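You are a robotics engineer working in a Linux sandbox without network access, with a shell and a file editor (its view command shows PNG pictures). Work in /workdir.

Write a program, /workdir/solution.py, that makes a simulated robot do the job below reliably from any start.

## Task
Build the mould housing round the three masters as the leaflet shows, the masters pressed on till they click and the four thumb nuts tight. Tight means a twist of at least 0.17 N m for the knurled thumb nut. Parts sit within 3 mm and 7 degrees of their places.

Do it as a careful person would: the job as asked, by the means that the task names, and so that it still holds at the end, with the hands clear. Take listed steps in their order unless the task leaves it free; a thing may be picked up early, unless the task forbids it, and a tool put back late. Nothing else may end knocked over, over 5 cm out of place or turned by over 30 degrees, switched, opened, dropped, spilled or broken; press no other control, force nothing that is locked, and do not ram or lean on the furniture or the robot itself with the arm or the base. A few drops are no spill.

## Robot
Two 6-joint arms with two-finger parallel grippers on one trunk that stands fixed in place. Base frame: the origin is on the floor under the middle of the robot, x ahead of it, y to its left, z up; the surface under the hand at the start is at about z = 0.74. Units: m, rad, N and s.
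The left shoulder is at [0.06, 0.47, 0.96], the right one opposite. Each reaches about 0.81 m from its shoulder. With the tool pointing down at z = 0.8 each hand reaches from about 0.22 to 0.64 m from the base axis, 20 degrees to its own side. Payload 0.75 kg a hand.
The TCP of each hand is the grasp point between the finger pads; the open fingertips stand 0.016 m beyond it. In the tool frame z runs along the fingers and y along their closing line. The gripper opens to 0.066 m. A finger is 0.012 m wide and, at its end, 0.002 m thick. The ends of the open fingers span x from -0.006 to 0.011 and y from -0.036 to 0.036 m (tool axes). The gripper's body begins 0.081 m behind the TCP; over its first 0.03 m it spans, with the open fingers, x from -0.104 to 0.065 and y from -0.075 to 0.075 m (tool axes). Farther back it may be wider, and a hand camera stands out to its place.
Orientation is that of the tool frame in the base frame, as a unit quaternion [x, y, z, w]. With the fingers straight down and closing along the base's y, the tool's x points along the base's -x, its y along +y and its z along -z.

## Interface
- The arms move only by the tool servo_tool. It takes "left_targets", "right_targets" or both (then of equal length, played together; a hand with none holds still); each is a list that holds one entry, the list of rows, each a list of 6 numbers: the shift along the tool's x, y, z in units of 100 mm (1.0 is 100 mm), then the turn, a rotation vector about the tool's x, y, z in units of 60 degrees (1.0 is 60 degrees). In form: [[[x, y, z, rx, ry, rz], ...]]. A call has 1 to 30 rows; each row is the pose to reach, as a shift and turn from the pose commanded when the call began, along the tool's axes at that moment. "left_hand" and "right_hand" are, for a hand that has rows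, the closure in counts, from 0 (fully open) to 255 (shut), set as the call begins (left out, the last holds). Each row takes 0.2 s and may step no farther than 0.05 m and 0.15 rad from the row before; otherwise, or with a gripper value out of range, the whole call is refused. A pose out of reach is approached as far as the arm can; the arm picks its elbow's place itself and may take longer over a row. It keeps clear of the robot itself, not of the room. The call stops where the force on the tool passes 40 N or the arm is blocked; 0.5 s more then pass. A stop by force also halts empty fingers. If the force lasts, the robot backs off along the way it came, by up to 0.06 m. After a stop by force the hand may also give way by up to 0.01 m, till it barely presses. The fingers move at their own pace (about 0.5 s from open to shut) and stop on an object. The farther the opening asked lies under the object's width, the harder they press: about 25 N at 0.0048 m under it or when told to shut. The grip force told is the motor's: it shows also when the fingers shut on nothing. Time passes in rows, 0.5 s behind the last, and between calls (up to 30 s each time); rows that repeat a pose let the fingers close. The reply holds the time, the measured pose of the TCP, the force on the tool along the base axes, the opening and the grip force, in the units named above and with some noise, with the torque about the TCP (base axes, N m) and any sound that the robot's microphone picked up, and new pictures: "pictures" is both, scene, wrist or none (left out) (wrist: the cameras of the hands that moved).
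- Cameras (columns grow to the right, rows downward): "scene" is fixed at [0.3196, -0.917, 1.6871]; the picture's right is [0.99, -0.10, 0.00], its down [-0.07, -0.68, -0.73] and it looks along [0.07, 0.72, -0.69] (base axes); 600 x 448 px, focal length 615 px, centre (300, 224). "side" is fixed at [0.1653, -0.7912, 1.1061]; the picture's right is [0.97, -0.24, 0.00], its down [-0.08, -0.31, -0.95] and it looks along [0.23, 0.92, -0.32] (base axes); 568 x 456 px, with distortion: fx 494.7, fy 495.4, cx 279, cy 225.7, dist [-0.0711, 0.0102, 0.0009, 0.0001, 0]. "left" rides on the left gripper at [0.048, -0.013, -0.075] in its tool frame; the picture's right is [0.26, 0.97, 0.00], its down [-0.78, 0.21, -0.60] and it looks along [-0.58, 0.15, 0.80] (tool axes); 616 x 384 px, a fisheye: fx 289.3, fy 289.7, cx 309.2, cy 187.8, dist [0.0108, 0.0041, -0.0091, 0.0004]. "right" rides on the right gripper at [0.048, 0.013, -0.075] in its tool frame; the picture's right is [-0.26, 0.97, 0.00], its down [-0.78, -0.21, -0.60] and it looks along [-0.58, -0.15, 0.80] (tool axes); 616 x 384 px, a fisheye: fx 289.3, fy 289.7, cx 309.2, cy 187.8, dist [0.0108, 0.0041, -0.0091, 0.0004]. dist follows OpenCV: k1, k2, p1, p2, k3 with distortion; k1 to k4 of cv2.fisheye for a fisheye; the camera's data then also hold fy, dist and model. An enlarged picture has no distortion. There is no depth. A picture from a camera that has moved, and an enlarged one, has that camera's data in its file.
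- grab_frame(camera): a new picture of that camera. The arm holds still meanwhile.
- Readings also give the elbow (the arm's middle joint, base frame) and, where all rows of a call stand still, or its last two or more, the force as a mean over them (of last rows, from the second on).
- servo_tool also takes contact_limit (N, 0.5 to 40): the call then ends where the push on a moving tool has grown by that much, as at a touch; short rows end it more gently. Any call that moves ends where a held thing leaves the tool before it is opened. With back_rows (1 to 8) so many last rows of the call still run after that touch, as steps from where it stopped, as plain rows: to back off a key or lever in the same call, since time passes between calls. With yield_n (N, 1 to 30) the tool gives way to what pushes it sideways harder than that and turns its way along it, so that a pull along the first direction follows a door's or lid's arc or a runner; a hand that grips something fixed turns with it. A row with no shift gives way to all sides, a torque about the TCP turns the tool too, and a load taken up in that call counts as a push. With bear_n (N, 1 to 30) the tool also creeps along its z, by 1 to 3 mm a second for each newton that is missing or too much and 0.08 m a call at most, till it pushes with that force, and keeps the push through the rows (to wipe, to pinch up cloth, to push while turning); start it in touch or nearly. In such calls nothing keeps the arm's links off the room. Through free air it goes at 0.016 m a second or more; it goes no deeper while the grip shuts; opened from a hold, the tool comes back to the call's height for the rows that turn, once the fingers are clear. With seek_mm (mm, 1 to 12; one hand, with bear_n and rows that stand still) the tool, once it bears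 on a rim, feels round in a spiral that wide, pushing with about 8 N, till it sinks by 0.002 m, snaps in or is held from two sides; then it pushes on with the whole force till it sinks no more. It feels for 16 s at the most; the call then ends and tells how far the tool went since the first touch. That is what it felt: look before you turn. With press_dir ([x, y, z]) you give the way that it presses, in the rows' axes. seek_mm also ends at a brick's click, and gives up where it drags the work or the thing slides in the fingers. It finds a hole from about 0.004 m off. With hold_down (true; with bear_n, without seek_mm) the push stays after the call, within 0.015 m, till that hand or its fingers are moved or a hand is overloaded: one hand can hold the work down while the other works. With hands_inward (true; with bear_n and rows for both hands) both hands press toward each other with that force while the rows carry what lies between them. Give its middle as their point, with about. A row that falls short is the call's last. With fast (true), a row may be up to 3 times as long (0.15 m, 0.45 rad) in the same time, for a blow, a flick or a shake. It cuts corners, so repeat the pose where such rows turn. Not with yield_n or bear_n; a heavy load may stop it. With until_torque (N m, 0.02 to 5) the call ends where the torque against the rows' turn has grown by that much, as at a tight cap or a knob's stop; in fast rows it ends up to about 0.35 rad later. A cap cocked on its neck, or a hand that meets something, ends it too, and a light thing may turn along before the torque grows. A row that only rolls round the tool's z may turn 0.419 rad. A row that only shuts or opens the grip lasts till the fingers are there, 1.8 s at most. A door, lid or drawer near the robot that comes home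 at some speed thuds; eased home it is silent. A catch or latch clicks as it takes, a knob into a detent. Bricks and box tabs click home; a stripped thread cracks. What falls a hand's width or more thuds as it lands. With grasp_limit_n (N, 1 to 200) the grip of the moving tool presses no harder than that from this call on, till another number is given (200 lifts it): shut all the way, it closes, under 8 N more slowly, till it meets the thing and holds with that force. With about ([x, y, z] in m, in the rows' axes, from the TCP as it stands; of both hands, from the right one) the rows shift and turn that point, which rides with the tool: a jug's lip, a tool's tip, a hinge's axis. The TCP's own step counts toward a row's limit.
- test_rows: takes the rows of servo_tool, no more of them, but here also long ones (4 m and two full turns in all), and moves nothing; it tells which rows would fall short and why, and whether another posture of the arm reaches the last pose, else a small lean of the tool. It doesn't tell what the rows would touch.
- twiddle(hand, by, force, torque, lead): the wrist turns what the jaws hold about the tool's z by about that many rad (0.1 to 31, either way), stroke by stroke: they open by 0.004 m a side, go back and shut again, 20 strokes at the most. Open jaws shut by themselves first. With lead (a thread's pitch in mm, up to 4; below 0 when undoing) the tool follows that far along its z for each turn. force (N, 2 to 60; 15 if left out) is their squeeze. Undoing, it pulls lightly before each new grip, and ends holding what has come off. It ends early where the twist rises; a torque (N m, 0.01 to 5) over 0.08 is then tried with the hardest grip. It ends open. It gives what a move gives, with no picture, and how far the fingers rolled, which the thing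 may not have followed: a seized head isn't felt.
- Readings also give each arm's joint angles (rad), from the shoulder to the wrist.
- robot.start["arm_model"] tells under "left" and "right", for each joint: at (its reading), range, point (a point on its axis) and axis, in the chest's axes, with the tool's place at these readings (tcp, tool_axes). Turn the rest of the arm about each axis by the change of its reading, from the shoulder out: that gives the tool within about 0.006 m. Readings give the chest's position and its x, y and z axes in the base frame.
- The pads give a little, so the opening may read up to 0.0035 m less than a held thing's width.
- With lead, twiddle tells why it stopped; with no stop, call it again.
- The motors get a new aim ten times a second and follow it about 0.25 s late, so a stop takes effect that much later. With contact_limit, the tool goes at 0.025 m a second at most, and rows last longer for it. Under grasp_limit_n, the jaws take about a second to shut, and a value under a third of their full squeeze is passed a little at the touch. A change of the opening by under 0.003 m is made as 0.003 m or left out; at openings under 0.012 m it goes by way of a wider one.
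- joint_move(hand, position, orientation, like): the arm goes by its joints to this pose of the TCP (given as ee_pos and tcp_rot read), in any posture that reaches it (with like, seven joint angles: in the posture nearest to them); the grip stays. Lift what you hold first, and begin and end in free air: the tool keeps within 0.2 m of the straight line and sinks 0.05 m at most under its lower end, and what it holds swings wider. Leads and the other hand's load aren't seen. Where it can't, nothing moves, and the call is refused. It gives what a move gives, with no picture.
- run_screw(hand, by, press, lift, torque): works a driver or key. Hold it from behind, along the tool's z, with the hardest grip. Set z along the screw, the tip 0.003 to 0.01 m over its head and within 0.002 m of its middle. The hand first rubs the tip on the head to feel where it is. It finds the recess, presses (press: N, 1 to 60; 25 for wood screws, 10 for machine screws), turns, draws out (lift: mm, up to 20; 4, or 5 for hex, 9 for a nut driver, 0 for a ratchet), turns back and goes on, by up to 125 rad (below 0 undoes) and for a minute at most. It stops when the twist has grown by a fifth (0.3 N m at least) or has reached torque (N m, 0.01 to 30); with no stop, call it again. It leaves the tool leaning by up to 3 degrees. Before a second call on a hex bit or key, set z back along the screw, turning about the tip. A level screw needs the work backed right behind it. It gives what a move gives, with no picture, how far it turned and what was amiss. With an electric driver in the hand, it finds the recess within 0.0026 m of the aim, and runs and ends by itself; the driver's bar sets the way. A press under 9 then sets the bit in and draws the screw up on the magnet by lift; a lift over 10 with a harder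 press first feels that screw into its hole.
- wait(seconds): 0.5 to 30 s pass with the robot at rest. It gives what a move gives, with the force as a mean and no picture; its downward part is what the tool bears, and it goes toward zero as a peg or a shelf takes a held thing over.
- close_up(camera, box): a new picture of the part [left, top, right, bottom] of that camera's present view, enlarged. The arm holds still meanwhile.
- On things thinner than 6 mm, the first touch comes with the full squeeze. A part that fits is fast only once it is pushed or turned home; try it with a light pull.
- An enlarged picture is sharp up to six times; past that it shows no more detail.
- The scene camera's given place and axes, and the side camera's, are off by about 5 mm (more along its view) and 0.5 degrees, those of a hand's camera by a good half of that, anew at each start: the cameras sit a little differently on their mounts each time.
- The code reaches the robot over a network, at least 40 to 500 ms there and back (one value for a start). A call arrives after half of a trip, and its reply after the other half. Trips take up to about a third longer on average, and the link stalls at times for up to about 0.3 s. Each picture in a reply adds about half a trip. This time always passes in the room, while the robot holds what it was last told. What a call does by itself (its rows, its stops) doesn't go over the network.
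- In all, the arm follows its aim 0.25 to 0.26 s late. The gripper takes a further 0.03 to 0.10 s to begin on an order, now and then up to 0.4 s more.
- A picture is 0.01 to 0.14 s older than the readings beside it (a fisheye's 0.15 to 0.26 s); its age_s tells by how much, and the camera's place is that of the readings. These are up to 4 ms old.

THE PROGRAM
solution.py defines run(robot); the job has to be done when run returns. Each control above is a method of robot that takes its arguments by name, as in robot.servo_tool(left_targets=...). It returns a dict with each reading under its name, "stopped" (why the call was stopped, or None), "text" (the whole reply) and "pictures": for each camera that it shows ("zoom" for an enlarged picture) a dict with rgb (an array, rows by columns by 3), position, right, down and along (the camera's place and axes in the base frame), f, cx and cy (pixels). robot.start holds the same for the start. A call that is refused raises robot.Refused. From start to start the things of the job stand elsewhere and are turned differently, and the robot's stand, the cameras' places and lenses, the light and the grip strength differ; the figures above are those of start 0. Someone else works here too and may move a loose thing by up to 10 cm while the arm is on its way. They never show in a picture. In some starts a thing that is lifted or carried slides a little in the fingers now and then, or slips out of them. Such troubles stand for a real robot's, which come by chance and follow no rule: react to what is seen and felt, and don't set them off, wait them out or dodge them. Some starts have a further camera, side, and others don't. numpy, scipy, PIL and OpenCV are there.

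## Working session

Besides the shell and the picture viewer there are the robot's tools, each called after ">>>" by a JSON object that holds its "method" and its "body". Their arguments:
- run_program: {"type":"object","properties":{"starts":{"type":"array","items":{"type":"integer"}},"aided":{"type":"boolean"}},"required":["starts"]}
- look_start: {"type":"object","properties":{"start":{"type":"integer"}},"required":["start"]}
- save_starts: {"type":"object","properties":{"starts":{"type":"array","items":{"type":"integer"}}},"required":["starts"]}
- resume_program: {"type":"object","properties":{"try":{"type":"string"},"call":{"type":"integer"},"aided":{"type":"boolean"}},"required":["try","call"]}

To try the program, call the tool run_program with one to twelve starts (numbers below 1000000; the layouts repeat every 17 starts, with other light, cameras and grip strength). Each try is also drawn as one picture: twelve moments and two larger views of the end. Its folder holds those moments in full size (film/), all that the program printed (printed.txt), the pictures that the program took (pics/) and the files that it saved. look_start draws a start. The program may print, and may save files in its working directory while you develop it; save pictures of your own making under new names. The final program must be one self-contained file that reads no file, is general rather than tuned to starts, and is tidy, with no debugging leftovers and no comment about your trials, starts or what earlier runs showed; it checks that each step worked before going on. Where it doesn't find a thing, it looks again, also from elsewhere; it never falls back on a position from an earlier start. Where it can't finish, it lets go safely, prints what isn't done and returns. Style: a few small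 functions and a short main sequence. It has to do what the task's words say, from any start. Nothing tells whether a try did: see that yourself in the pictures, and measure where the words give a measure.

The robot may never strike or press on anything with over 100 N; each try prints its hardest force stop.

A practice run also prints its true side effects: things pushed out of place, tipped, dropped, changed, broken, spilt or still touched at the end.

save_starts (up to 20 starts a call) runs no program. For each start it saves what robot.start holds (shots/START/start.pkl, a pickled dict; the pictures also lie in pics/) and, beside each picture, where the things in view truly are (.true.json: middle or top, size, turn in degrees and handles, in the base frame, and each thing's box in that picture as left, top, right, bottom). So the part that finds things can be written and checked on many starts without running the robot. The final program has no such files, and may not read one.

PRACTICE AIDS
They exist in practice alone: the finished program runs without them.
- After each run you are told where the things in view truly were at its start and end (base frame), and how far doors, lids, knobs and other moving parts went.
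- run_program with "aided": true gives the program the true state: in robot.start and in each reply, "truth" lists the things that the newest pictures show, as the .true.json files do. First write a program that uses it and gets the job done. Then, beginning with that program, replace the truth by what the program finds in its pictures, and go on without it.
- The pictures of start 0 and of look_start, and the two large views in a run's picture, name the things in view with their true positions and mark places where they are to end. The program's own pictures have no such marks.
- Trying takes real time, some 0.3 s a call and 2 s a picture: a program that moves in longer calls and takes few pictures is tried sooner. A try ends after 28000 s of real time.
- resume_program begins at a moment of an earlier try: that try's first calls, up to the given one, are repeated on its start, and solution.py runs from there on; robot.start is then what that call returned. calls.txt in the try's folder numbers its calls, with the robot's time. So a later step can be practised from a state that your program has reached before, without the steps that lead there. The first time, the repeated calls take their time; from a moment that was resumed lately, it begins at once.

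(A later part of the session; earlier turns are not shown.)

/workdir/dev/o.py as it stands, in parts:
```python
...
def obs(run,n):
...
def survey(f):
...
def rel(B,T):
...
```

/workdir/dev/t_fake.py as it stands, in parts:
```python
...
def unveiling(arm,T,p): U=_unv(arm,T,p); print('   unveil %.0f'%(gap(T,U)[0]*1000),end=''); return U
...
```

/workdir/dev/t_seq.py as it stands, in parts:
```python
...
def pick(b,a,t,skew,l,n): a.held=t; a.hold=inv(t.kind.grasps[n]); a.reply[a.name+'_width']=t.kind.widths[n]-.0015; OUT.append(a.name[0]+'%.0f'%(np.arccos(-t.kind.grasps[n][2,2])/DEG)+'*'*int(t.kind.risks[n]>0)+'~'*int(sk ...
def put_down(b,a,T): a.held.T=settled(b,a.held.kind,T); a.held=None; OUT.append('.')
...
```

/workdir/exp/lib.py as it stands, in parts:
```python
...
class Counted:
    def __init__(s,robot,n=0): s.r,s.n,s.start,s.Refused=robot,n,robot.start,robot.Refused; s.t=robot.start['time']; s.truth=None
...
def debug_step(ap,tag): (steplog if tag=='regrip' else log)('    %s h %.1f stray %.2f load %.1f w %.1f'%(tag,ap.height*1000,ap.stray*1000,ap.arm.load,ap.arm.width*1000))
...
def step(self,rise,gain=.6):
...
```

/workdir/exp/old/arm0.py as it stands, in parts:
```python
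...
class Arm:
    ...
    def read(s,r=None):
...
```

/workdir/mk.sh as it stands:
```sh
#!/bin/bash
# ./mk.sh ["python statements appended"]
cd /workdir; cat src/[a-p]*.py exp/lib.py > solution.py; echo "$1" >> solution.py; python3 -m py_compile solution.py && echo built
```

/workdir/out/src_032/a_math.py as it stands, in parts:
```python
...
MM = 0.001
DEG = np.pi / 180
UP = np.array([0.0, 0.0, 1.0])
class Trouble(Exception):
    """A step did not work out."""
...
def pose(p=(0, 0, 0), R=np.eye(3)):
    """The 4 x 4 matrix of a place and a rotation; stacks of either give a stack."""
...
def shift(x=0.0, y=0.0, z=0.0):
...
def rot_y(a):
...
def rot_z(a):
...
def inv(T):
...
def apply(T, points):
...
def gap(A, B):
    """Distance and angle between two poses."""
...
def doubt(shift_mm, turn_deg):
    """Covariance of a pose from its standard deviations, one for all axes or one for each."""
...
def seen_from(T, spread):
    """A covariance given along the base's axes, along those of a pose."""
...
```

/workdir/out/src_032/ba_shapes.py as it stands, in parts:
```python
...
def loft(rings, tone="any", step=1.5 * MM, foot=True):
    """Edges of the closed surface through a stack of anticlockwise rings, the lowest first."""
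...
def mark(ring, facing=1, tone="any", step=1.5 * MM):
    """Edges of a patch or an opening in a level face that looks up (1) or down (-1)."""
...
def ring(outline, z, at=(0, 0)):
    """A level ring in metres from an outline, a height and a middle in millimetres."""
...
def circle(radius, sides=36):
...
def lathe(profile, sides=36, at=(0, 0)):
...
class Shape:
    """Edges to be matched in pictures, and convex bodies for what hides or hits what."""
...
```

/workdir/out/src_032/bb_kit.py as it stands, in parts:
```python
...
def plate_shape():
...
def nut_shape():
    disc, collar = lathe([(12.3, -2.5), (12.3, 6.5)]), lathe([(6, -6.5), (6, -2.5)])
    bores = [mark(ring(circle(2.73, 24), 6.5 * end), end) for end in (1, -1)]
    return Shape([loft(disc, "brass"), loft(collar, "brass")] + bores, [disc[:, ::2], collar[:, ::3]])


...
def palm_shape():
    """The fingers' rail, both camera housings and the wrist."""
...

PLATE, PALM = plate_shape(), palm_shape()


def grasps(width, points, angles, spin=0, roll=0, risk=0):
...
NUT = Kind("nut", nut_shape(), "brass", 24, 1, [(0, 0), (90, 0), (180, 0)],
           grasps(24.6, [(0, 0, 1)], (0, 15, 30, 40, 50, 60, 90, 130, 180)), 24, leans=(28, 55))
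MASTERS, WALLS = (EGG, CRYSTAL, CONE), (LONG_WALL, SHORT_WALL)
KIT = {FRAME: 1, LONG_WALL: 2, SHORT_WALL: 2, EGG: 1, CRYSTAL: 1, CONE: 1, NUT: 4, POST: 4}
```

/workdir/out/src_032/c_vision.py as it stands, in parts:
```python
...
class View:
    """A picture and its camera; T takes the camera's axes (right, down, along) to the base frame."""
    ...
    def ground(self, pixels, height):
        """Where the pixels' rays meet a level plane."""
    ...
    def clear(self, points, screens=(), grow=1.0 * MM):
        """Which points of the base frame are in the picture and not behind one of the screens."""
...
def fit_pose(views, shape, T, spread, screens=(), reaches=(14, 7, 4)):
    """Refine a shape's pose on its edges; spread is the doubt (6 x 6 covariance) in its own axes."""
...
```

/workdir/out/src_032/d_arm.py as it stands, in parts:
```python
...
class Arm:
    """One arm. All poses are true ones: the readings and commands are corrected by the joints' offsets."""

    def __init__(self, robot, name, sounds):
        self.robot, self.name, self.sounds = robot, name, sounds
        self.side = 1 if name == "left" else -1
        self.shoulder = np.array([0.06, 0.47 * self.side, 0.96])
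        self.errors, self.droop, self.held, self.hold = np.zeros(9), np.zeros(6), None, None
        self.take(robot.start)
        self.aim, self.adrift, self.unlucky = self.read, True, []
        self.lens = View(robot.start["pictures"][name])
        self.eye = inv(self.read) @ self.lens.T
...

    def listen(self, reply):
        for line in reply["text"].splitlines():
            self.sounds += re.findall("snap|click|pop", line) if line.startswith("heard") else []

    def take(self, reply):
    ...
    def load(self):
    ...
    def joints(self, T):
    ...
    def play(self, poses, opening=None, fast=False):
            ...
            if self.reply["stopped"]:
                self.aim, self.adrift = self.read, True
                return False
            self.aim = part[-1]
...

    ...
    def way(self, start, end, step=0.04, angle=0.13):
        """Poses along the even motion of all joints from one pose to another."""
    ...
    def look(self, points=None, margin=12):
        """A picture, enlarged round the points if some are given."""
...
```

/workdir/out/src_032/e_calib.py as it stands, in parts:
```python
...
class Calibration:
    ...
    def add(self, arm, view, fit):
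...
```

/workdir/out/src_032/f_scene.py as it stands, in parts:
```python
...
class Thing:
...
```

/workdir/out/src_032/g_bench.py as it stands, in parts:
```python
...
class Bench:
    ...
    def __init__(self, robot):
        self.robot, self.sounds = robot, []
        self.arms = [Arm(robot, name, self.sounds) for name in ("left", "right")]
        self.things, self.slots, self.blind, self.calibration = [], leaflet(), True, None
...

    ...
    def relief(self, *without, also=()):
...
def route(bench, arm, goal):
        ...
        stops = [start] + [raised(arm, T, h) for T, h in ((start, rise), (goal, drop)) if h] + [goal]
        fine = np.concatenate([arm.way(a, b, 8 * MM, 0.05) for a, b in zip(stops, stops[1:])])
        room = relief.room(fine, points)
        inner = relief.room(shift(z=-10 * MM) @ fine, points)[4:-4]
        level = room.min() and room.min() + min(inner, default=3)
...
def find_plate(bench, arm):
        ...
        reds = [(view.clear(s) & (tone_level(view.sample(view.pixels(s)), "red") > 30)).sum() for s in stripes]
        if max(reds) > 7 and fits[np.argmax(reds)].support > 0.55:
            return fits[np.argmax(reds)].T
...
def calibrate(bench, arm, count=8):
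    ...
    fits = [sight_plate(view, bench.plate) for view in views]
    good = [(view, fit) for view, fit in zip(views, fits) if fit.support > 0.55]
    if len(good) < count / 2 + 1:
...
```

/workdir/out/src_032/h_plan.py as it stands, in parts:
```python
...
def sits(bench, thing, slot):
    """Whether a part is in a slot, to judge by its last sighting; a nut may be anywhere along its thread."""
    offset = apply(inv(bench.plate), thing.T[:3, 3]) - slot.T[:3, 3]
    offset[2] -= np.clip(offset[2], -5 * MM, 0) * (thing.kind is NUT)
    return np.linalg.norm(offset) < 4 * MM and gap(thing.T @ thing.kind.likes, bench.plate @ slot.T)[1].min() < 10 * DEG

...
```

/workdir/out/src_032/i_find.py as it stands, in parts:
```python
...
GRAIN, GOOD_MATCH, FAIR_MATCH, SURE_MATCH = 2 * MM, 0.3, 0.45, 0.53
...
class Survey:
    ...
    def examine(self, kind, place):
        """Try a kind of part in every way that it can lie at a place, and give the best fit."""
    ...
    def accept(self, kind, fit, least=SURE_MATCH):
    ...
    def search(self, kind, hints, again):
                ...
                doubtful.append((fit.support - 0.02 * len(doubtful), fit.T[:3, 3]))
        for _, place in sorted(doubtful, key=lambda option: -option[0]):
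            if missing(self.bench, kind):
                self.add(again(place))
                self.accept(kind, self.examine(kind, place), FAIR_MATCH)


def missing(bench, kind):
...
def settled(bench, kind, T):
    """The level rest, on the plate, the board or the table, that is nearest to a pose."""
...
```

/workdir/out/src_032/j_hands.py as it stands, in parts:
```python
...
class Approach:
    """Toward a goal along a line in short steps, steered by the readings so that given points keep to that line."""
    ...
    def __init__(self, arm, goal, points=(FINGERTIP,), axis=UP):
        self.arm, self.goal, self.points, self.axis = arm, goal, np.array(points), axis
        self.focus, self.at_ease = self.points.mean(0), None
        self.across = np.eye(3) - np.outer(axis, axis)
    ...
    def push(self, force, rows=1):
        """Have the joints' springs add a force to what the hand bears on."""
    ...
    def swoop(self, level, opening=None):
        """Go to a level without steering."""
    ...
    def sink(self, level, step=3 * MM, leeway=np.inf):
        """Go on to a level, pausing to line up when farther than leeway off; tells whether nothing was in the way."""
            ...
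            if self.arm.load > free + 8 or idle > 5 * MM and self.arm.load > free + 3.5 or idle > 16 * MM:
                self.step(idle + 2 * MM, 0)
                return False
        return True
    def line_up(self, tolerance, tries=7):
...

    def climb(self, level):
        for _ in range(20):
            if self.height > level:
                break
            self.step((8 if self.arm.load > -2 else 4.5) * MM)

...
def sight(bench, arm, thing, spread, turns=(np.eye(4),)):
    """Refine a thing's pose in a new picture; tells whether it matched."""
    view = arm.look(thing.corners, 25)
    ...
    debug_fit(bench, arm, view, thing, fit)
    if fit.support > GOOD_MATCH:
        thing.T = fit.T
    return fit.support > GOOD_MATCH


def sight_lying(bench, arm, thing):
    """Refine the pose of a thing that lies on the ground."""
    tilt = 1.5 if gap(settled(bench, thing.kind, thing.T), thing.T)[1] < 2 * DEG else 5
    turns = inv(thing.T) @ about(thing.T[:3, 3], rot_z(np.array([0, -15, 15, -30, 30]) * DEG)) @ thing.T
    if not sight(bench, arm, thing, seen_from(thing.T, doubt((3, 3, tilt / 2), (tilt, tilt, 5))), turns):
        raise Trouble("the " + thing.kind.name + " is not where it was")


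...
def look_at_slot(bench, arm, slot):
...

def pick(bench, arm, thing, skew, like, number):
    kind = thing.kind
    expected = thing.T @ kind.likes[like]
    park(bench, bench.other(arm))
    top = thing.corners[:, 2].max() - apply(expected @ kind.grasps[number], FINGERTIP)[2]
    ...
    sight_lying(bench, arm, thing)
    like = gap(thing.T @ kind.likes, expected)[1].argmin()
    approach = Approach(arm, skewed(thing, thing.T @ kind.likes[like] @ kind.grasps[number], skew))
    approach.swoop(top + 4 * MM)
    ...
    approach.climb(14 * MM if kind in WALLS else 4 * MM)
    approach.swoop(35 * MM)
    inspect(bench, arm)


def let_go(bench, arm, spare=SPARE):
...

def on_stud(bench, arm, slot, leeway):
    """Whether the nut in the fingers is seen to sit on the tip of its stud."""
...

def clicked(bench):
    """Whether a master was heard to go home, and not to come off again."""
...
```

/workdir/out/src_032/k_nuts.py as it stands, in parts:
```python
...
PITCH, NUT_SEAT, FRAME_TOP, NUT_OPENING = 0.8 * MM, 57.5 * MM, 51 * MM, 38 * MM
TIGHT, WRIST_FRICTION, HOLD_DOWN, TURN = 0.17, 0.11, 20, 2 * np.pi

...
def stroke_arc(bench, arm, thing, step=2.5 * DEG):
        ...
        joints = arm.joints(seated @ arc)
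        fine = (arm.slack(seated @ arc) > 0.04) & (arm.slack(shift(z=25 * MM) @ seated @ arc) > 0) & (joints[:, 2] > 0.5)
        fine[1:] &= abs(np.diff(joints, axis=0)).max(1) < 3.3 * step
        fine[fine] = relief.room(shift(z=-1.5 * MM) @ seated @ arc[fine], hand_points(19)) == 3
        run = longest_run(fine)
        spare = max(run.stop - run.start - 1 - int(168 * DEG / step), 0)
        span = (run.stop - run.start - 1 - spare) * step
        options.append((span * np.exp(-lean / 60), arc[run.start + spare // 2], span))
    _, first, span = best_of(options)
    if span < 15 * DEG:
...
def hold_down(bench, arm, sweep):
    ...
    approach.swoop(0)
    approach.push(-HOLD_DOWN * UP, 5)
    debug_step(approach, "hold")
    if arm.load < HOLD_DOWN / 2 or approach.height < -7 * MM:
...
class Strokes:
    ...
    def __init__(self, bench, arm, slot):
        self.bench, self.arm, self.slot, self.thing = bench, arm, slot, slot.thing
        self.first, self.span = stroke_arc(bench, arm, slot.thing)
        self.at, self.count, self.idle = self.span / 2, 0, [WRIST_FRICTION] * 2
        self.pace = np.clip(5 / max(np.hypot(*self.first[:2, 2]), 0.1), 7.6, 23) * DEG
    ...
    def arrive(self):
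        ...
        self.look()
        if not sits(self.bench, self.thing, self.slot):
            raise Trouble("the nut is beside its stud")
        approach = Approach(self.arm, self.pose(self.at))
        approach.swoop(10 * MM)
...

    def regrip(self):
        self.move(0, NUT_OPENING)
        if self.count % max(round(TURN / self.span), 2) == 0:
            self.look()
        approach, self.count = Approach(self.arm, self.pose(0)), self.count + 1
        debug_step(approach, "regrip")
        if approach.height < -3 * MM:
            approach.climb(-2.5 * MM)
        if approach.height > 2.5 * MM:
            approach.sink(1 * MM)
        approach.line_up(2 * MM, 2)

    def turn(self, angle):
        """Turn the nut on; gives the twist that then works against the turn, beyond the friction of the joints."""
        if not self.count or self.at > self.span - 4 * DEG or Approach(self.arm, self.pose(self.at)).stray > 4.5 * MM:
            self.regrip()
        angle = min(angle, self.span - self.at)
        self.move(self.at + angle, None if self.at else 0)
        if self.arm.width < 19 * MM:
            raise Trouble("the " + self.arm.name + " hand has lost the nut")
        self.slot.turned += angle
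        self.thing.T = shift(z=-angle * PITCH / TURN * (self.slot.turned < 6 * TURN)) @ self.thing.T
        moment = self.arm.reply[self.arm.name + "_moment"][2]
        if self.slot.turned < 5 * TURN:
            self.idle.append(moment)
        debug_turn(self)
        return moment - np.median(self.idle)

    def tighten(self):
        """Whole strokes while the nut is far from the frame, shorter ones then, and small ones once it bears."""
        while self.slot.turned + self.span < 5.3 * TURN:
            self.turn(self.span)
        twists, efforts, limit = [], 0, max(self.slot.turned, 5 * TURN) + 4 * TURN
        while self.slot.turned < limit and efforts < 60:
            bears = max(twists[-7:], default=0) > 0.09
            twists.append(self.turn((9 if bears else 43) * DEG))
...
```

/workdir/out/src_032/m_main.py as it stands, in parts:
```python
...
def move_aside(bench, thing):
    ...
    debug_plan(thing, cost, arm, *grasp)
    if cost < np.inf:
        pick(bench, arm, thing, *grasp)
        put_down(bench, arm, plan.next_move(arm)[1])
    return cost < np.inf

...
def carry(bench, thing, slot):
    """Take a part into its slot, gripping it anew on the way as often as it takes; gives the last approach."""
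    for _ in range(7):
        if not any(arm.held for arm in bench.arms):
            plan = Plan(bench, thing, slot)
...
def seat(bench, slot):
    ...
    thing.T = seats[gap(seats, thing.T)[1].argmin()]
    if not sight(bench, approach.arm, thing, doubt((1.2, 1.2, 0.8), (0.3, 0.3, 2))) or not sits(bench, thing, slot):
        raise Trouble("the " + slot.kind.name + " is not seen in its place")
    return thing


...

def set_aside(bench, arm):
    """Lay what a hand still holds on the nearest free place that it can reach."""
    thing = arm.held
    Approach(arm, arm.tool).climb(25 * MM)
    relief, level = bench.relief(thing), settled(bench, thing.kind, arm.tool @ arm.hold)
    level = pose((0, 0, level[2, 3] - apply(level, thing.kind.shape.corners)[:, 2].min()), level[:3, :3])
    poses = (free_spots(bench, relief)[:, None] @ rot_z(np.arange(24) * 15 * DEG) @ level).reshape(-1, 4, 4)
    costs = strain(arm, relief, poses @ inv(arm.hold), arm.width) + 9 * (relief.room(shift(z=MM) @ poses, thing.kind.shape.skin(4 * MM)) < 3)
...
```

View /workdir/out/t.jpg

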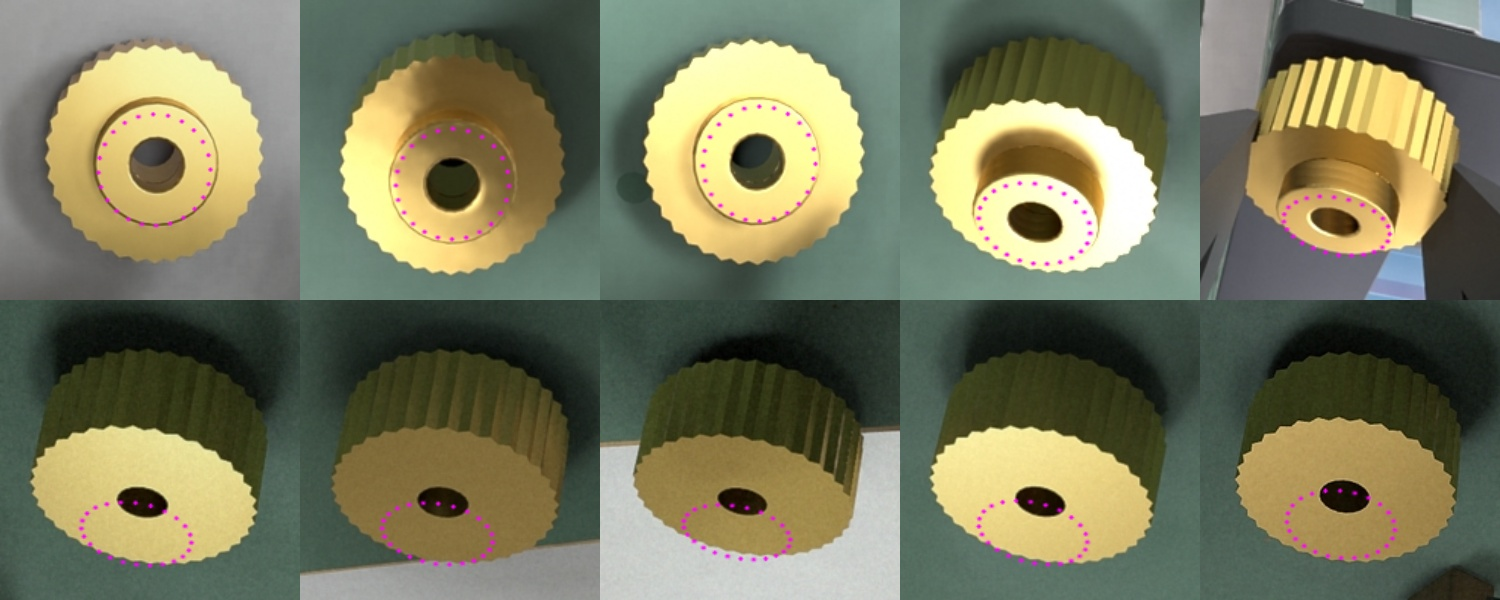

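```bash
cd /workdir && cat > /tmp/e1.py <<'E'
import sys; sys.path.insert(0,'dev'); from ed import *
K,D,G,H,I,J,N,M=['src/%s.py'%n for n in 'bb_kit d_arm g_bench h_plan i_find j_hands k_nuts m_main'.split()]
# nut model
sub(K,'lathe([(6, -6.5), (6, -2.5)])','lathe([(6.7, -6.5), (6.7, -2.5)])')
sub(K,'loft(collar, "brass")]','loft(collar)]')
sub(K,'PLATE, PALM = plate_shape(), palm_shape()\n','''PLATE, PALM = plate_shape(), palm_shape()
COLLAR = Shape([mark(ring(circle(6.7, 24), 10.5), step=MM)], [lathe([(6.7, 6.5), (6.7, 10.5)], 12)])
''')
# 1: a stop resets both arms
sub(D,'''    def __init__(self, robot, name, sounds):
        self.robot, self.name, self.sounds = robot, name, sounds
''','''    def __init__(self, bench, name):
        self.bench, self.robot, self.name = bench, bench.robot, name
''')
sub(D,'self.take(robot.start)','self.take(self.robot.start)')
sub(D,'View(robot.start["pictures"][name])','View(self.robot.start["pictures"][name])')
sub(D,'self.sounds += re.findall','self.bench.sounds += re.findall')
sub(D,'''                self.aim, self.adrift = self.read, True
                return False''','''                for arm in self.bench.arms:
                    arm.take(self.reply)
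                    arm.aim, arm.adrift = arm.read, True
                return False''')
sub(G,'[Arm(robot, name, self.sounds) for name','[Arm(self, name) for name')
# route: rise out of a tight spot
sub(G,'''        fine = np.concatenate([arm.way(a, b, 8 * MM, 0.05) for a, b in zip(stops, stops[1:])])
        room = relief.room(fine, points)
''','''        legs = [arm.way(a, b, 8 * MM, 0.05) for a, b in zip(stops, stops[1:])]
        fine = np.concatenate(legs)
        room = relief.room(fine, points)
        room[:min(np.argmax(room > 0), len(legs[0]) - 1) if rise else 0] = 1
''')
# 8: thresholds
sub(G,'fits[np.argmax(reds)].support > 0.55','fits[np.argmax(reds)].support > 0.4')
sub(G,'''    good = [(view, fit) for view, fit in zip(views, fits) if fit.support > 0.55]''','''    least = max(0.4, 0.7 * max(fit.support for fit in fits))
    good = [(view, fit) for view, fit in zip(views, fits) if fit.support > least]''')
sub(I,'''        for _, place in sorted(doubtful, key=lambda option: -option[0]):
            if missing(self.bench, kind):
                self.add(again(place))
                self.accept(kind, self.examine(kind, place), FAIR_MATCH)
''','''        fits = []
        for _, place in sorted(doubtful, key=lambda option: -option[0]):
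            if missing(self.bench, kind):
                self.add(again(place))
                fits.append(self.examine(kind, place))
                self.accept(kind, fits[-1], FAIR_MATCH)
        for fit in sorted(fits, key=lambda fit: -fit.support):
            if missing(self.bench, kind):
                self.accept(kind, fit, GOOD_MATCH)
''')
# 6: sits
sub(H,'''    """Whether a part is in a slot, to judge by its last sighting; a nut may be anywhere along its thread."""
    offset = apply(inv(bench.plate), thing.T[:3, 3]) - slot.T[:3, 3]
    offset[2] -= np.clip(offset[2], -5 * MM, 0) * (thing.kind is NUT)
''','''    """Whether a part is in a slot, to judge by its last sighting; it may be lower, as a nut is along its thread."""
    offset = apply(inv(bench.plate), thing.T[:3, 3]) - slot.T[:3, 3]
    offset[2] -= np.clip(offset[2], -5 * MM, 0)
''')
# Approach
sub(J,'self.focus, self.at_ease = self.points.mean(0), None','self.focus, self.at_ease, self.stray_at_touch = self.points.mean(0), None, 0')
sub(J,'''                self.step(idle + 2 * MM, 0)
                return False''','''                self.stray_at_touch = self.stray
                self.step(idle + 2 * MM, 0)
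                return False''')
sub(J,'''    def climb(self, level):
        for _ in range(20):
            if self.height > level:
                break
            self.step((8 if self.arm.load > -2 else 4.5) * MM)''','''    def climb(self, level, step=8 * MM):
        for _ in range(20):
            if self.height > level:
                break
            self.step(step if self.arm.load > -2 else min(step, 4.5 * MM))''')
E
python3 /tmp/e1.py; python3 dev/nuts.py 032 | cut -c1-230 | head -70
```

```text
## 46 L12

 s12 l29 @1135 !!the left arm was stopped on @1136
 s12 l29 @1183 |g0.7 h1.1 s0.5 [-1.7 -0.3 z62.0] |g0.8 h-0.6 s0.0 [-0.5 -0.3 z62.4] FREE[-1.2 1.0 z62.8 t0 0.78] TIGHT 2344 sp107 l35
 s13 l30 @1345 !!the left arm was stopped on @1346
 s13 l13 @1395 |g0.3 h-4.2 s1.0 [0.6 0.9 z57.7] |g1.0 h-3.6 s0.9 [0.2 0.7 z58.4] |g0.5 h-4.9 s1.0 [0.4 0.7 z56.9] |g0.4 h-4.9 s0.2 [0.5 0.6 z57.5] |g0.4 h-4.6 s0.3 [-0.4 0.2 z57.9] |g0.5 h-4.3 s1.2 [0.0 0.3 z57.1] |g0.4 h-4.2 s2.2
 s13 l1 @1662 |g0.3 h-4.4 s0.7 [1.0 -0.2 z58.8] |g0.5 h-4.6 s0.8 [0.3 0.6 z58.4] |g2.0 h-4.2 s0.7 [0.4 0.2 z58.8] |g0.2 h-4.0 s0.4 [0.7 0.8 z59.2] |g0.7 h-4.2 s1.1 [0.7 -0.0 z58.6] |g0.4 h-5.3 s0.7 [0.2 0.8 z56.7] |g0.7 h-4.7 s0.5
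## 47 L13

 s12 r14 @949 |g0.6 h0.7 s0.9 [0.9 -0.0 z62.8] FREE[-0.9 -0.3 z62.5 t0 0.62] !!the right arm was stopped at@1040 !!the left arm was stopped on @1050 !!the left arm was stopped on @1056 !!the left arm was stopped on @1062 !!the lef
## 48 L14

 s12 l29 @1846 |g0.3 h1.8 s0.5 [-1.2 0.3 z62.8] FREE[-0.1 0.8 z63.0 t0 0.70] TIGHT 2308 sp100 l35
 s13 l1 @2009 |g0.3 h1.9 s0.2 [0.6 0.2 z63.0] FREE[0.5 0.1 z63.4 t0 0.68] TIGHT 2295 sp167 l0
 s14 r14 @2130 |g0.5 h2.8 s0.2 [2.6 -0.2 z63.0] !!the base plate is not where @2166
 s14 r14 @2235 |g0.3 h1.1 s1.8 [-0.9 -1.0 z64.0] |g0.3 h2.6 s0.8 [-4.2 0.5 z65.4] |g0.3 h2.3 s0.7 [-3.7 0.1 z65.4] |g0.9 h2.5 s1.9 [-4.5 -0.5 z65.3] |g0.4 h2.6 s1.4 [-4.5 1.7 z65.3] |g0.5 h2.6 s1.4 [-3.9 -1.1 z65.1] |g0.9 h2.6 s0.
 s14 r31 @2520 |g0.4 h0.9 s0.4 [1.3 -0.4 z63.1] |g0.4 h2.8 s0.5 [2.3 -0.9 z65.9] |g0.9 h3.6 s0.7 [2.0 -1.0 z64.2] !!the right arm was stopped@2602
## 49 L15

 s12 r15 @910 |g0.4 h-0.2 s0.6 [-0.2 -0.0 z62.4] FREE[0.1 0.3 z62.6 t0 0.63] TIGHT 2224 sp125 l25
 s13 l14 @1036 |g0.5 h0.5 s1.0 [-0.5 0.1 z63.1] FREE[-1.0 0.6 z63.2 t0 0.70] TIGHT 2426 sp167 l0
 s14 r16 @1171 |g0.4 h0.7 s0.3 [-0.8 -0.7 z63.2] FREE[-0.7 -0.4 z63.7 t0 0.70] TIGHT 2214 sp167 l0
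 s15 r29 @1290 |g1.4 h0.7 s1.1 [-0.7 -1.0 z63.3] FREE[-0.4 -0.6 z63.4 t0 0.68] TIGHT 2316 sp167 l0
## 51 L0

 s12 r13 @906 |g0.7 h7.8 s0.7 [-1.3 -0.2 z70.9] |g0.5 h1.0 s0.4 [-0.0 -0.2 z64.6] |g0.5 h6.5 s0.7 [0.1 -1.1 z68.9] |g0.1 h0.7 s0.7 [-0.7 -0.5 z63.6] FREE[-0.7 -0.5 z63.5 t0 0.67] TIGHT 2146 sp128 l25
 s13 l29 @1100 |g0.3 h2.2 s0.4 [0.3 0.3 z64.4] |g0.4 h2.6 s0.2 [0.4 0.4 z64.3] |g0.2 h3.4 s0.7 [0.5 0.3 z65.4] !!the base plate is not where @1168 !!the base plate is not where @1211 !!the base plate is not where @1241 !!the base 
## 53 L2

 s12 l30 @969 |g0.2 h1.3 s0.5 [-1.0 -0.2 z63.4] FREE[-0.5 0.7 z63.0 t0 0.76] TIGHT 2572 sp52 l48
 s13 l2 @1215 |g0.1 h1.2 s3.7 [0.1 -0.2 z63.8] FREE[0.1 0.1 z62.6 t0 0.65] TIGHT 2266 sp167 l0
 s14 r29 @1333 |g0.4 h0.1 s0.6 [-0.9 -0.8 z63.0] FREE[-1.3 -0.9 z63.8 t0 0.67] TIGHT 2370 sp95 l35
 s15 l1 @1511 |g0.4 h1.5 s0.3 [0.5 1.4 z63.5] |g0.5 h1.6 s0.3 [0.6 -1.7 z63.3] FREE[1.0 -0.0 z63.8 t0 0.70] TIGHT 2449 sp167 l0
## 54 L3

 s12 r31 @907 |g0.3 h-0.8 s0.8 [-0.2 -0.5 z62.3] FREE[0.2 -0.2 z62.2 t0 0.69] !!the right arm was stopped at@992 !!the left arm was stopped on @1002 !!the left arm was stopped on @1008 !!the left arm was stopped on @1014 !!the lef
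## 56 L5

 s12 r16 @1246 |g2.4 h-0.4 s0.6 [0.5 0.2 z61.8] FREE[0.5 0.2 z62.0 t0 0.69] TIGHT 2155 sp128 l25
 s13 l16 @1387 |g0.5 h-0.3 s0.5 [-0.5 0.3 z62.8] |g0.5 h0.4 s0.4 [1.4 -0.0 z62.4] |g0.4 h-0.5 s0.3 [1.7 -0.1 z62.3] |g0.4 h2.1 s0.2 [4.4 -1.2 z64.2] |g0.9 h2.6 s0.5 [2.4 -1.5 z63.8] |g0.3 h8.4 s7.0 [-5.0 5.0 z70.1] |g0.1 h0.6 s0.1
 s14 r40 @1763 |g0.4 h1.5 s0.4 [-0.1 -0.3 z63.4] FREE[0.1 -0.2 z63.0 t0 0.37] TIGHT 2257 sp167 l0 !!no nut is found@1860 !!no nut is found@1934 !!no nut is found@2005
## 57 L6

 s12 r14 @827 |g1.3 h1.5 s0.1 [0.7 -0.2 z64.2] |g0.3 h0.4 s0.2 [2.3 -0.5 z62.3] |g0.3 h0.1 s0.3 [-0.1 -0.2 z62.3] FREE[-0.1 -0.0 z62.8 t0 0.66] !!the nut is not seen on its s@943 !!the right arm was stopped at@993 !!the left arm w
## 61 L10

 s12 l39 @962 |g0.4 h0.7 s0.4 [-1.6 2.8 z63.3] FREE[-0.2 -0.2 z63.1 t0 0.65] !!the nut is beside its stud@1000 !!the right hand has lost the @1054 !!the right arm was stopped at@1181 !!the left arm was stopped on @1205 !!the left 
## 62 L11

 s12 r14 @910 |g1.1 h1.0 s0.3 [3.7 -0.2 z63.0] |g0.9 h1.2 s1.1 [1.2 -0.3 z63.4] |g0.5 h1.3 s0.2 [-0.7 -0.4 z63.4] FREE[-0.6 -0.3 z63.4 t0 0.64] TIGHT 2283 sp140 l25
 s13 l14 @1103 |g0.2 h0.3 s0.2 [-1.3 0.2 z63.6] FREE[-0.9 -0.0 z63.4 t0 0.69] TIGHT 2318 sp167 l0 !!the nut is not where it was@1214
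 s14 r1 @1262 |g0.4 h2.2 s0.7 [1.8 1.7 z63.1] FREE[-0.5 0.6 z63.6 t0 0.69] TIGHT 2211 sp167 l0
 s15 r31 @1369 |g0.4 h1.6 s0.3 [0.2 -1.4 z63.5] |g0.5 h1.7 s0.3 [0.1 -1.3 z63.5] FREE[0.4 1.2 z62.9 t0 0.72] TIGHT 2282 sp167 l0
## 67 L16

 s12 l39 @1078 |g0.6 h1.7 s1.5 [-2.0 -0.3 z63.7] |g0.6 h1.5 s2.0 [-1.5 -0.3 z63.5] |g0.4 h2.9 s1.3 [1.6 -2.1 z65.1] |g0.7 h2.7 s0.4 [0.0 1.4 z65.1] |g0.7 h1.9 s0.6 [-2.3 2.3 z63.9] !!the base plate is not where @1233
 s12 l40 @1300 |g0.2 h2.0 s0.5 [-1.0 3.4 z64.4] |g0.2 h2.2 s0.6 [-0.6 1.6 z65.5] |g0.3 h2.7 s0.3 [-0.2 1.5 z64.8] |g0.3 h2.5 s1.2 [0.2 1.6 z64.8] |g0.3 h2.5 s0.3 [-0.0 0.6 z64.4] FREE[0.1 0.4 z64.2 t0 0.60] !!the right arm was sto
```

```bash
cd /workdir && cat > /tmp/t1.py <<'E'
exec(open('/workdir/dev/o.py').read())
import glob,os
np.set_printoptions(precision=1,suppress=True)
for f in ['032_start46/survey1380.pkl','032_start46/survey1650.pkl']+[os.path.relpath(p,'/workdir/runs') for p in sorted(glob.glob('/workdir/runs/030_start43/survey*'))]:
    b,S,D=survey(f)
    b.things=[Thing([k for k in KIT if k.name==n][0],T) for n,T,s in D['things'] if s]
    for n,T,s in D['things']:
        if n=='nut' and not s and abs(T[2,2])>.9:
            e=S.examine(NUT,T[:3,3])
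            print(f[4:],'|'.join(' %.2f '%S.fit(NUT,U).support for U in (T,T@rot_y(np.pi))),rel(b.board,e.T),'%.2f'%e.support)
res=[]
for d in sorted(glob.glob('/workdir/runs/03[02]_start*')):
    run=os.path.basename(d)
    for f in sorted(glob.glob(d+'/o*.pkl')):
        n=int(f[-7:-4])
        o=pickle.load(open(f,'rb'))
        if o['kind']!='nut' or o['held'] or rel(o['board'],o['T'])[2]>20 or o['T'][2,2]<.95: continue
        o=obs(run,n); v=o['v']
        res.append((round(float(fit_pose([v],COLLAR,o['T'],doubt(1,.1)).support),2),run,n,'%.2f %.2f'%tuple(fit_pose([v],NUT.shape,T,doubt(2,1)).support for T in (o['T'],o['T']@shift(z=4*MM)@rot_y(np.pi)))))
res.sort(reverse=True); print(len(res),*res[:9],sep='\n')
E
python3 /tmp/t1.py
```

```text
start46/survey1380.pkl  0.66 | 0.42  [   7.5 -323.4   -5.5    0.    -0.8] 0.66
start46/survey1380.pkl  0.57 | 0.50  [-111.5 -153.6   -5.5    0.     1.4] 0.57
start46/survey1650.pkl  0.66 | 0.42  [   7.4 -323.4   -5.5    0.    -1.8] 0.66
start46/survey1650.pkl  0.68 | 0.59  [-143.9  172.4   -5.5    0.    -1.2] 0.68
start43/survey1117.pkl  0.62 | 0.34  [-198.8 -173.7  -16.5    0.     0.7] 0.62
start43/survey1117.pkl  0.61 | 0.36  [ 54.3  71.5  57.4   8.6 -17.1] 0.62
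start43/survey1193.pkl  0.62 | 0.35  [-198.8 -174.   -16.5    0.     0.6] 0.63
start43/survey1255.pkl  0.59 | 0.37  [-198.5 -173.9  -16.5    0.    -0.8] 0.59
start43/survey1255.pkl  0.63 | 0.58  [147.6 168.2 -16.5   0.    1.5] 0.63
start43/survey1302.pkl  0.61 | 0.36  [-198.8 -174.1  -16.5    0.     0.8] 0.61
start43/survey1302.pkl  0.61 | 0.46  [146.7 171.1 -16.5   0.    0.1] 0.61
start43/survey573.pkl  0.77 | 0.44  [-153.3  157.8   -5.5    0.     2.4] 0.77
start43/survey573.pkl  0.71 | 0.43  [-115.  -385.4  -16.5    0.     2. ] 0.72
start43/survey573.pkl  0.62 | 0.33  [-198.5 -173.9  -16.5    0.    -1. ] 0.62
start43/survey77.pkl  0.72 | 0.45  [-153.8  157.    -5.5    0.     1.2] 0.72
start43/survey77.pkl  0.66 | 0.42  [-114.7 -384.8  -16.5    0.   107.2] 0.67
start43/survey77.pkl  0.55 | 0.39  [-198.8 -173.7  -16.5    0.    29.7] 0.58
100
(0.9, '030_start43', 123, '0.63 0.67')
(0.89, '032_start46', 131, '0.64 0.71')
(0.67, '032_start46', 176, '0.59 0.64')
(0.65, '032_start46', 179, '0.59 0.65')
(0.31, '032_start67', 128, '0.75 0.49')
(0.31, '032_start47', 4, '0.76 0.51')
(0.3, '032_start47', 1, '0.78 0.51')
(0.29, '032_start53', 4, '0.56 0.38')
(0.28, '032_start46', 94, '0.54 0.38')
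```

```bash
cd /workdir && cat > /tmp/e2.py <<'E'
import sys; sys.path.insert(0,'dev'); from ed import *
K,D,G,H,I,J,N,M=['src/%s.py'%n for n in 'bb_kit d_arm g_bench h_plan i_find j_hands k_nuts m_main'.split()]
sub(K,'''[lathe([(6.7, 6.5), (6.7, 10.5)], 12)])
''','''[lathe([(6.7, 6.5), (6.7, 10.5)], 12)])
OVERTURN = shift(z=4 * MM) @ rot_y(np.pi)
''')
sub(J,'''    """Refine a thing's pose in a new picture; tells whether it matched."""''','''    """Refine a thing's pose in a new picture; gives that picture if it matched."""''')
sub(J,'''    if fit.support > GOOD_MATCH:
        thing.T = fit.T
    return fit.support > GOOD_MATCH
''','''    if fit.support <= GOOD_MATCH:
        return None
    thing.T = fit.T
    return view
''')
sub(J,'''    """Refine the pose of a thing that lies on the ground."""''','''    """Refine the pose of a thing that lies on the ground; the rim of a nut's collar tells which way up it lies."""''')
sub(J,'''    if not sight(bench, arm, thing, seen_from(thing.T, doubt((3, 3, tilt / 2), (tilt, tilt, 5))), turns):
        raise Trouble("the " + thing.kind.name + " is not where it was")
''','''    view = sight(bench, arm, thing, seen_from(thing.T, doubt((3, 3, tilt / 2), (tilt, tilt, 5))), turns)
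    if not view:
        raise Trouble("the " + thing.kind.name + " is not where it was")
    if thing.kind is NUT and abs(thing.T[2, 2]) > 0.85:
        overturned = thing.T[2, 2] < 0
        rim = fit_pose([view], COLLAR, thing.T @ OVERTURN if overturned else thing.T, doubt(1, 0.1))
        if overturned != (rim.support > 0.47):
            thing.T = settled(bench, NUT, thing.T @ OVERTURN)
''')
sub(J,'''def pick(bench, arm, thing, skew, like, number):
    kind = thing.kind
''','''def pick(bench, arm, thing, skew, like, number):
    """Take a part up; tells whether it did, as it does not if the part is seen to lie the other way up."""
    kind = thing.kind
''')
sub(J,'''    like = gap(thing.T @ kind.likes, expected)[1].argmin()
    approach = Approach(arm, skewed''','''    turns = gap(thing.T @ kind.likes, expected)[1]
    if turns.min() > 120 * DEG:
        return False
    like = turns.argmin()
    approach = Approach(arm, skewed''')
sub(J,'''    approach.swoop(35 * MM)
    inspect(bench, arm)
''','''    approach.swoop(35 * MM)
    inspect(bench, arm)
    return True
''')
cut(J,'def on_stud(','def clicked(','''def onto_stud(approach):
    """Touch the stud's tip with the nut till that happens in line with it; tells whether the nut then stands on it."""
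    for _ in range(4):
        if approach.sink(-4.3 * MM, 1.5 * MM, 0.8 * MM):
            return False
        if approach.stray_at_touch < 1.1 * MM and approach.height < 4.5 * MM:
            break
        approach.line_up(0.6 * MM)
    return -3 * MM < approach.height < 4.5 * MM


def into_slot(approach, slot, leniency):
    """Lower a part into its slot; tells whether it got so far down that it will slide the rest."""
    floor = approach.floor if slot.slide else -5 * MM
    if approach.sink(slot.entry - 4 * MM, 1.5 * MM):
        approach.sink(min(max(floor + 5 * MM, 6 * MM), slot.entry), 7 * MM)
        approach.sink(floor, 2.5 * MM)
    return approach.height < max(floor + 7.2 * MM, 10 * MM * (slot.kind in WALLS)) + leniency


def insert(bench, arm, slot, seat):
    """Set the part into its slot, lifting it and aiming anew each time it catches."""
    bench.sounds.clear()
    nut, hold = slot.kind is NUT, arm.hold
    for attempt in range(4 if nut else 8):
        aside = rot_z(2.4 * attempt)[:3, 0] * 0.45 * MM * np.sqrt(max(attempt - 1, 0))
        above = shift(z=slot.entry + 20 * MM) @ bench.plate @ seat
        bring(bench, arm, unveiling(arm, above, apply(bench.plate, seat[:3, 3]) - 5 * MM * UP) if nut else above)
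        if attempt and slot.kind in WALLS and gap(hold, arm.hold)[1] > 8 * DEG:
            raise Trouble("the " + slot.kind.name + " has turned in the fingers")
        look_at_slot(bench, arm, slot)
        hold, approach = arm.hold, lowering(arm, pose(aside) @ bench.plate @ seat)
        approach.swoop(slot.entry + 10 * MM)
        approach.sink(slot.entry + 2.5 * MM, 2 * MM)
        approach.line_up(0.5 * MM)
        debug_step(approach, "gate")
        done = onto_stud(approach) if nut else into_slot(approach, slot, 0.25 * MM * attempt)
        debug_step(approach, "end")
        if done:
            return approach
        approach.climb(slot.entry + 3 * MM)
        approach.swoop(slot.entry + 20 * MM)
    raise Trouble("the " + slot.kind.name + " does not go in")


''')
sub(M,'''    if cost < np.inf:
        pick(bench, arm, thing, *grasp)
        put_down(''','''    if cost < np.inf and pick(bench, arm, thing, *grasp):
        put_down(''')
sub(M,'''    for _ in range(7):
        if not any''','''    for _ in range(9):
        if not any''')
sub(M,'''                break
            pick(bench, arm, thing, *grasp)
''','''                break
            if not pick(bench, arm, thing, *grasp):
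                continue
''')
sub(M,'''    if not sight(bench, approach.arm, thing, doubt((1.2, 1.2, 0.8), (0.3, 0.3, 2))) or not sits(bench, thing, slot):
        raise Trouble("the " + slot.kind.name + " is not seen in its place")
    return thing
''','''    if slot.kind in MASTERS and clicked(bench):
        return thing
    if not sight(bench, approach.arm, thing, doubt((1.2, 1.2, 0.8), (0.3, 0.3, 2))) or not sits(bench, thing, slot):
        raise Trouble("the " + slot.kind.name + " is not seen in its place")
    return thing
''')
sub(M,'''def set_aside(bench, arm):
    """Lay what a hand still holds on the nearest free place that it can reach."""
    thing = arm.held
''','''def set_aside(bench, arm):
    """Leave what a hand still holds in the slot that it has reached, or else on the nearest free place."""
    thing = arm.held
    thing.T = arm.tool @ arm.hold
    if any(sits(bench, thing, slot) for slot in bench.slots if slot.kind is thing.kind):
        return let_go(bench, arm)
''')
sub(M,'tries=5','tries=7')
# nuts
sub(N,'0.17, 0.11, 20,','0.17, 0.11, 16,')
sub(N,''' > 0) & (joints[:, 2] > 0.5)
''',''' > 0)
''')
sub(N,'''        run = longest_run(fine)
        spare = max(run.stop - run.start - 1 - int(168 * DEG / step), 0)
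        span = (run.stop - run.start - 1 - spare) * step
        options.append((span * np.exp(-lean / 60), arc[run.start + spare // 2], span))
''','''        for elbow, worth in ((0.55, 0.5), (0.65, 0.75), (0.8, 1)) if lean else ((0.6, 1),):
            run = longest_run(fine & (joints[:, 2] > elbow))
            spare = max(run.stop - run.start - 1 - int(168 * DEG / step), 0)
            span = (run.stop - run.start - 1 - spare) * step
            options.append((worth * span * np.exp(-lean / 60), arc[run.start + spare // 2], span))
''')
sub(N,'''    approach.push(-HOLD_DOWN * UP, 5)
''','''    for rows in 4, 2:
        approach.push(min(arm.load - HOLD_DOWN, 0) * UP, rows)
''')
sub(N,'''        self.first, self.span = stroke_arc(bench, arm, slot.thing)
''','''        self.thing.T = pose(self.thing.T[:3, 3])
        self.first, self.span = stroke_arc(bench, arm, slot.thing)
''')
sub(N,'''        if not sits(self.bench, self.thing, self.slot):
            raise Trouble("the nut is beside its stud")
''','')
cut(N,'    def regrip(self):','        self.slot.turned += angle','''    def regrip(self):
        """Open and go back to the arc's start, once more if the arm does not settle at the nut's height there."""
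        for _ in range(3):
            self.move(0, NUT_OPENING)
            if self.count % max(round(TURN / self.span), 2) == 0:
                self.look()
            approach, self.count = Approach(self.arm, self.pose(0)), self.count + 1
            debug_step(approach, "regrip")
            if approach.height < -3 * MM:
                approach.climb(-2.5 * MM, 4 * MM)
            if approach.height > 2.5 * MM:
                approach.sink(1.5 * MM, 2 * MM)
            approach.line_up(2 * MM, 2)
            if abs(approach.height) < 3.5 * MM:
                break
            self.move(min(self.span, 30 * DEG), NUT_OPENING)
        else:
            self.move(0, NUT_OPENING)

    def stroke(self, angle):
        """Go on along the arc with the nut in the fingers, by an angle at the most; gives how far."""
        for _ in range(4):
            if not self.count or self.at > self.span - 4 * DEG or Approach(self.arm, self.pose(self.at)).stray > 4.5 * MM:
                self.regrip()
            start = self.at
            self.move(min(start + angle, self.span), None if start else 0)
            if self.arm.width > 19 * MM:
                return self.at - start
            self.count = 0
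        raise Trouble("the " + self.arm.name + " hand keeps losing the nut")

    def turn(self, angle):
        """Turn the nut on; gives the twist that then works against the turn, beyond the friction of the joints."""
        angle = self.stroke(angle)
''')
E
python3 /tmp/e2.py; ./mk.sh "MAXTROUBLE=12"; cat dev/t_seq.py; cat dev/t_fake.py | head -60
```

```text
built
exec(open('/workdir/dev/sv.py').read())
import time
L=pickle.load(open('/workdir/out/layouts.pkl','rb')); K={k.name:k for k in KIT}
class R: start=pickle.load(open('/workdir/shots/5/start.pkl','rb'))
def mkbench(s):
    b=Bench(R); B=pose(np.round((L[s][0][:3,3]-(.47,.04,.763))/.05)*.05+(.47,.04,.763)); b.board=b.plate=B; b.blind=False; b.things=[Thing(K[n],B@inv(L[s][0])@T) for n,T in L[s][1]]
    for a in b.arms: a.reply=dict(a.reply)
    return b
def rel(bench,T):
    R=inv(bench.board)@T; return np.r_[R[:3,3]*1000,np.arccos(np.clip(R[2,2],-1,1))/DEG,np.arctan2(*(R[1::-1,2] if abs(R[2,2])<.9 else R[1::-1,0]))/DEG].round().astype(int).tolist()
OUT=[]
def pick(b,a,t,skew,l,n): a.held=t; a.hold=inv(t.kind.grasps[n]); a.reply[a.name+'_width']=t.kind.widths[n]-.0015; OUT.append(a.name[0]+'%.0f'%(np.arccos(-t.kind.grasps[n][2,2])/DEG)+'*'*int(t.kind.risks[n]>0)+'~'*int(skew!=0))
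def put_down(b,a,T): a.held.T=settled(b,a.held.kind,T); a.held=None; OUT.append('.')
def hand_over(b,a,T,l,n): t=a.held; a.held=None; OUT.append('>'); pick(b,b.other(a),t,0,l,n); return b.other(a)
def insert(b,a,slot,T): a.held.T=b.plate@T; a.held=None
def debug_plan(t,c,*a): OUT.append(' %s(%.0f)'%(t.kind.name[:4],c)+(str(rel(B_[0],t.T)) if c==np.inf else ''))
B_=[0]
g.update(pick=pick,put_down=put_down,hand_over=hand_over,insert=insert,debug_plan=debug_plan,debug_move=lambda *a:0)
def sim(b,slot):
    OUT.clear(); B_[0]=b; fetch_early(b)
    ts=loose(b,slot.kind); t=ts[0] if len(ts)==1 else min(ts,key=lambda t:Plan(b,t,slot).first_grasp()[0])
    try: carry(b,t,slot)
    except Trouble as e: OUT.append(' FAIL '+str(e))
    for a in b.arms: a.held=None
    t.T=b.plate@slot.T; t.slot=slot; slot.thing=t
    return ''.join(OUT)
if __name__=='__main__':
  for s in (map(int,sys.argv[1:]) if sys.argv[1:] else sorted(L)):
    b=mkbench(s); t0=time.time(); print(s,' |'.join(sim(b,slot) for slot in b.slots),'%.0fs'%(time.time()-t0),flush=True)
"""kinematic fake robot: catches Python errors and estimates sim time"""
__name__='x'
exec(open('/workdir/dev/sv.py').read())
import time
L=pickle.load(open('/workdir/out/layouts.pkl','rb')); K={k.name:k for k in KIT}
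class Fake:
    class Refused(Exception): pass
    def __init__(s):
        s.start=pickle.load(open('/workdir/shots/5/start.pkl','rb')); s.r={k:v for k,v in s.start.items() if k!='pictures'}; s.r['text']=''; s.r['stopped']=None; s.t=0; s.n=0; s.grip={}
        s.T={n:pose(s.r[n+'_ee_pos'],Rotation.from_quat(s.r[n+'_tcp_rot']).as_matrix()) for n in('left','right')}
    def out(s):
        for n in s.T:
            T=s.T[n]; a=s.b.arms[n=='right']; q=backward(a.shoulder,T); reach=np.hypot(*(T[:3,3]-HAND*T[:3,2]-a.shoulder)[:2]); T=forward(a.shoulder,q-(WEIGHT[0]+reach*WEIGHT[1]))
            s.r[n+'_force']=[0,0,0]
            if s.r[n+'_width']<.001 and s.pressing:
                lo=s.b.plate[2,3]+FRAME_TOP+.004-apply(T,FINGERTIP)[2]
                if lo>0: T=shift(z=lo)@T; s.r[n+'_force']=[0,0,22]
            s.r[n+'_ee_pos']=T[:3,3]; s.r[n+'_tcp_rot']=Rotation.from_matrix(T[:3,:3]).as_quat(); s.r[n+'_moment']=[0,0,.11+np.clip((s.slot.turned/DEG-2150)*.002,0,.3)+np.random.randn()*.02]
        s.n+=1; s.r['text']='heard: snap'; return dict(s.r)
    def servo_tool(s,fast=False,**kw):
        for n in s.T:
            if n+'_targets' in kw:
                rows=np.array(kw[n+'_targets'][0])*np.repeat([.1,np.pi/3],3); P=np.r_[[np.eye(4)],from_vector(rows)]; d,a=gap(P[:-1],P[1:])
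                assert len(rows)<=30 and d.max()<.05*(1+2*fast) and a.max()<.15*(1+2*fast),(d,a); assert (np.linalg.norm(np.diff(rows[:,3:],axis=0),axis=1)<1).all(),'wrap'
                s.T[n]=s.T[n]@P[-1]; s.t+=.2*len(rows)+.8
            if n+'_hand' in kw: s.r[n+'_width']=max(.066*(1-kw[n+'_hand']/255),s.grip.get(n,0))
        return s.out()
    def joint_move(s,hand,position,orientation,like): s.T[hand]=pose(position,Rotation.from_quat(orientation).as_matrix()); return s.out()
for name in 'fit step plate turn wrench stock plan move trouble'.split(): g['debug_'+name]=lambda *a:0
_pick,_close,_hd,_lg,_tight=pick,close_on,hold_down,let_go,Strokes.tighten
def close_on(arm,thing,like,number): arm.robot.grip[arm.name]=thing.kind.widths[number]-.0015; _close(arm,thing,like,number); arm.robot.grip[arm.name]=0
def hold_down(b,arm,sweep): b.robot.pressing=True; return _hd(b,arm,sweep)
def tighten(s):
    r=s.arm.robot; r.grip[s.arm.name]=.0221; t=r.t; _tight(s); r.grip[s.arm.name]=0; r.pressing=False; print('   nut',s.arm.name,'span %.0f pace %.0f turned %.0f time %.0f'%(s.span/DEG,s.pace/DEG,s.slot.turned/DEG,r.t-t))
Strokes.tighten=tighten
_unv=unveiling
def unveiling(arm,T,p): U=_unv(arm,T,p); print('   unveil %.0f'%(gap(T,U)[0]*1000),end=''); return U
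_sink=Approach.sink
Approach.sink=lambda s,level,*a:_sink(s,max(level,0),*a)
g.update(sight=lambda *a,**k:True,look_at_slot=lambda *a:0,close_on=close_on,hold_down=hold_down,unveiling=unveiling)
for s in map(int,sys.argv[1:]):
    r=Fake(); b=r.b=Bench(r); r.pressing=False; B=pose(np.round((L[s][0][:3,3]-(.47,.04,.763))/.05)*.05+(.47,.04,.763)); b.board=b.plate=B; b.blind=False; b.things=[Thing(K[n],B@inv(L[s][0])@T) for n,T in L[s][1]]
    if s==1: t=[t for t in b.things if t.kind is SHORT_WALL][0]; t.T=b.board@shift(-.12,-.05,-.01)@rot_y(np.pi/2)
    r.slot=b.slots[0]; b.things,keep=[],b.things; free_hands(b); b.things=keep
    for k,slot in enumerate(b.slots):
        r.slot=slot
        try: fill(b,slot)
        except Trouble as e: print(s,k,'TROUBLE',e); raise
        if k in(11,15): print(s,'slot',k,'calls',r.n,'time %.0f'%r.t,flush=True)
    free_hands(b)
```

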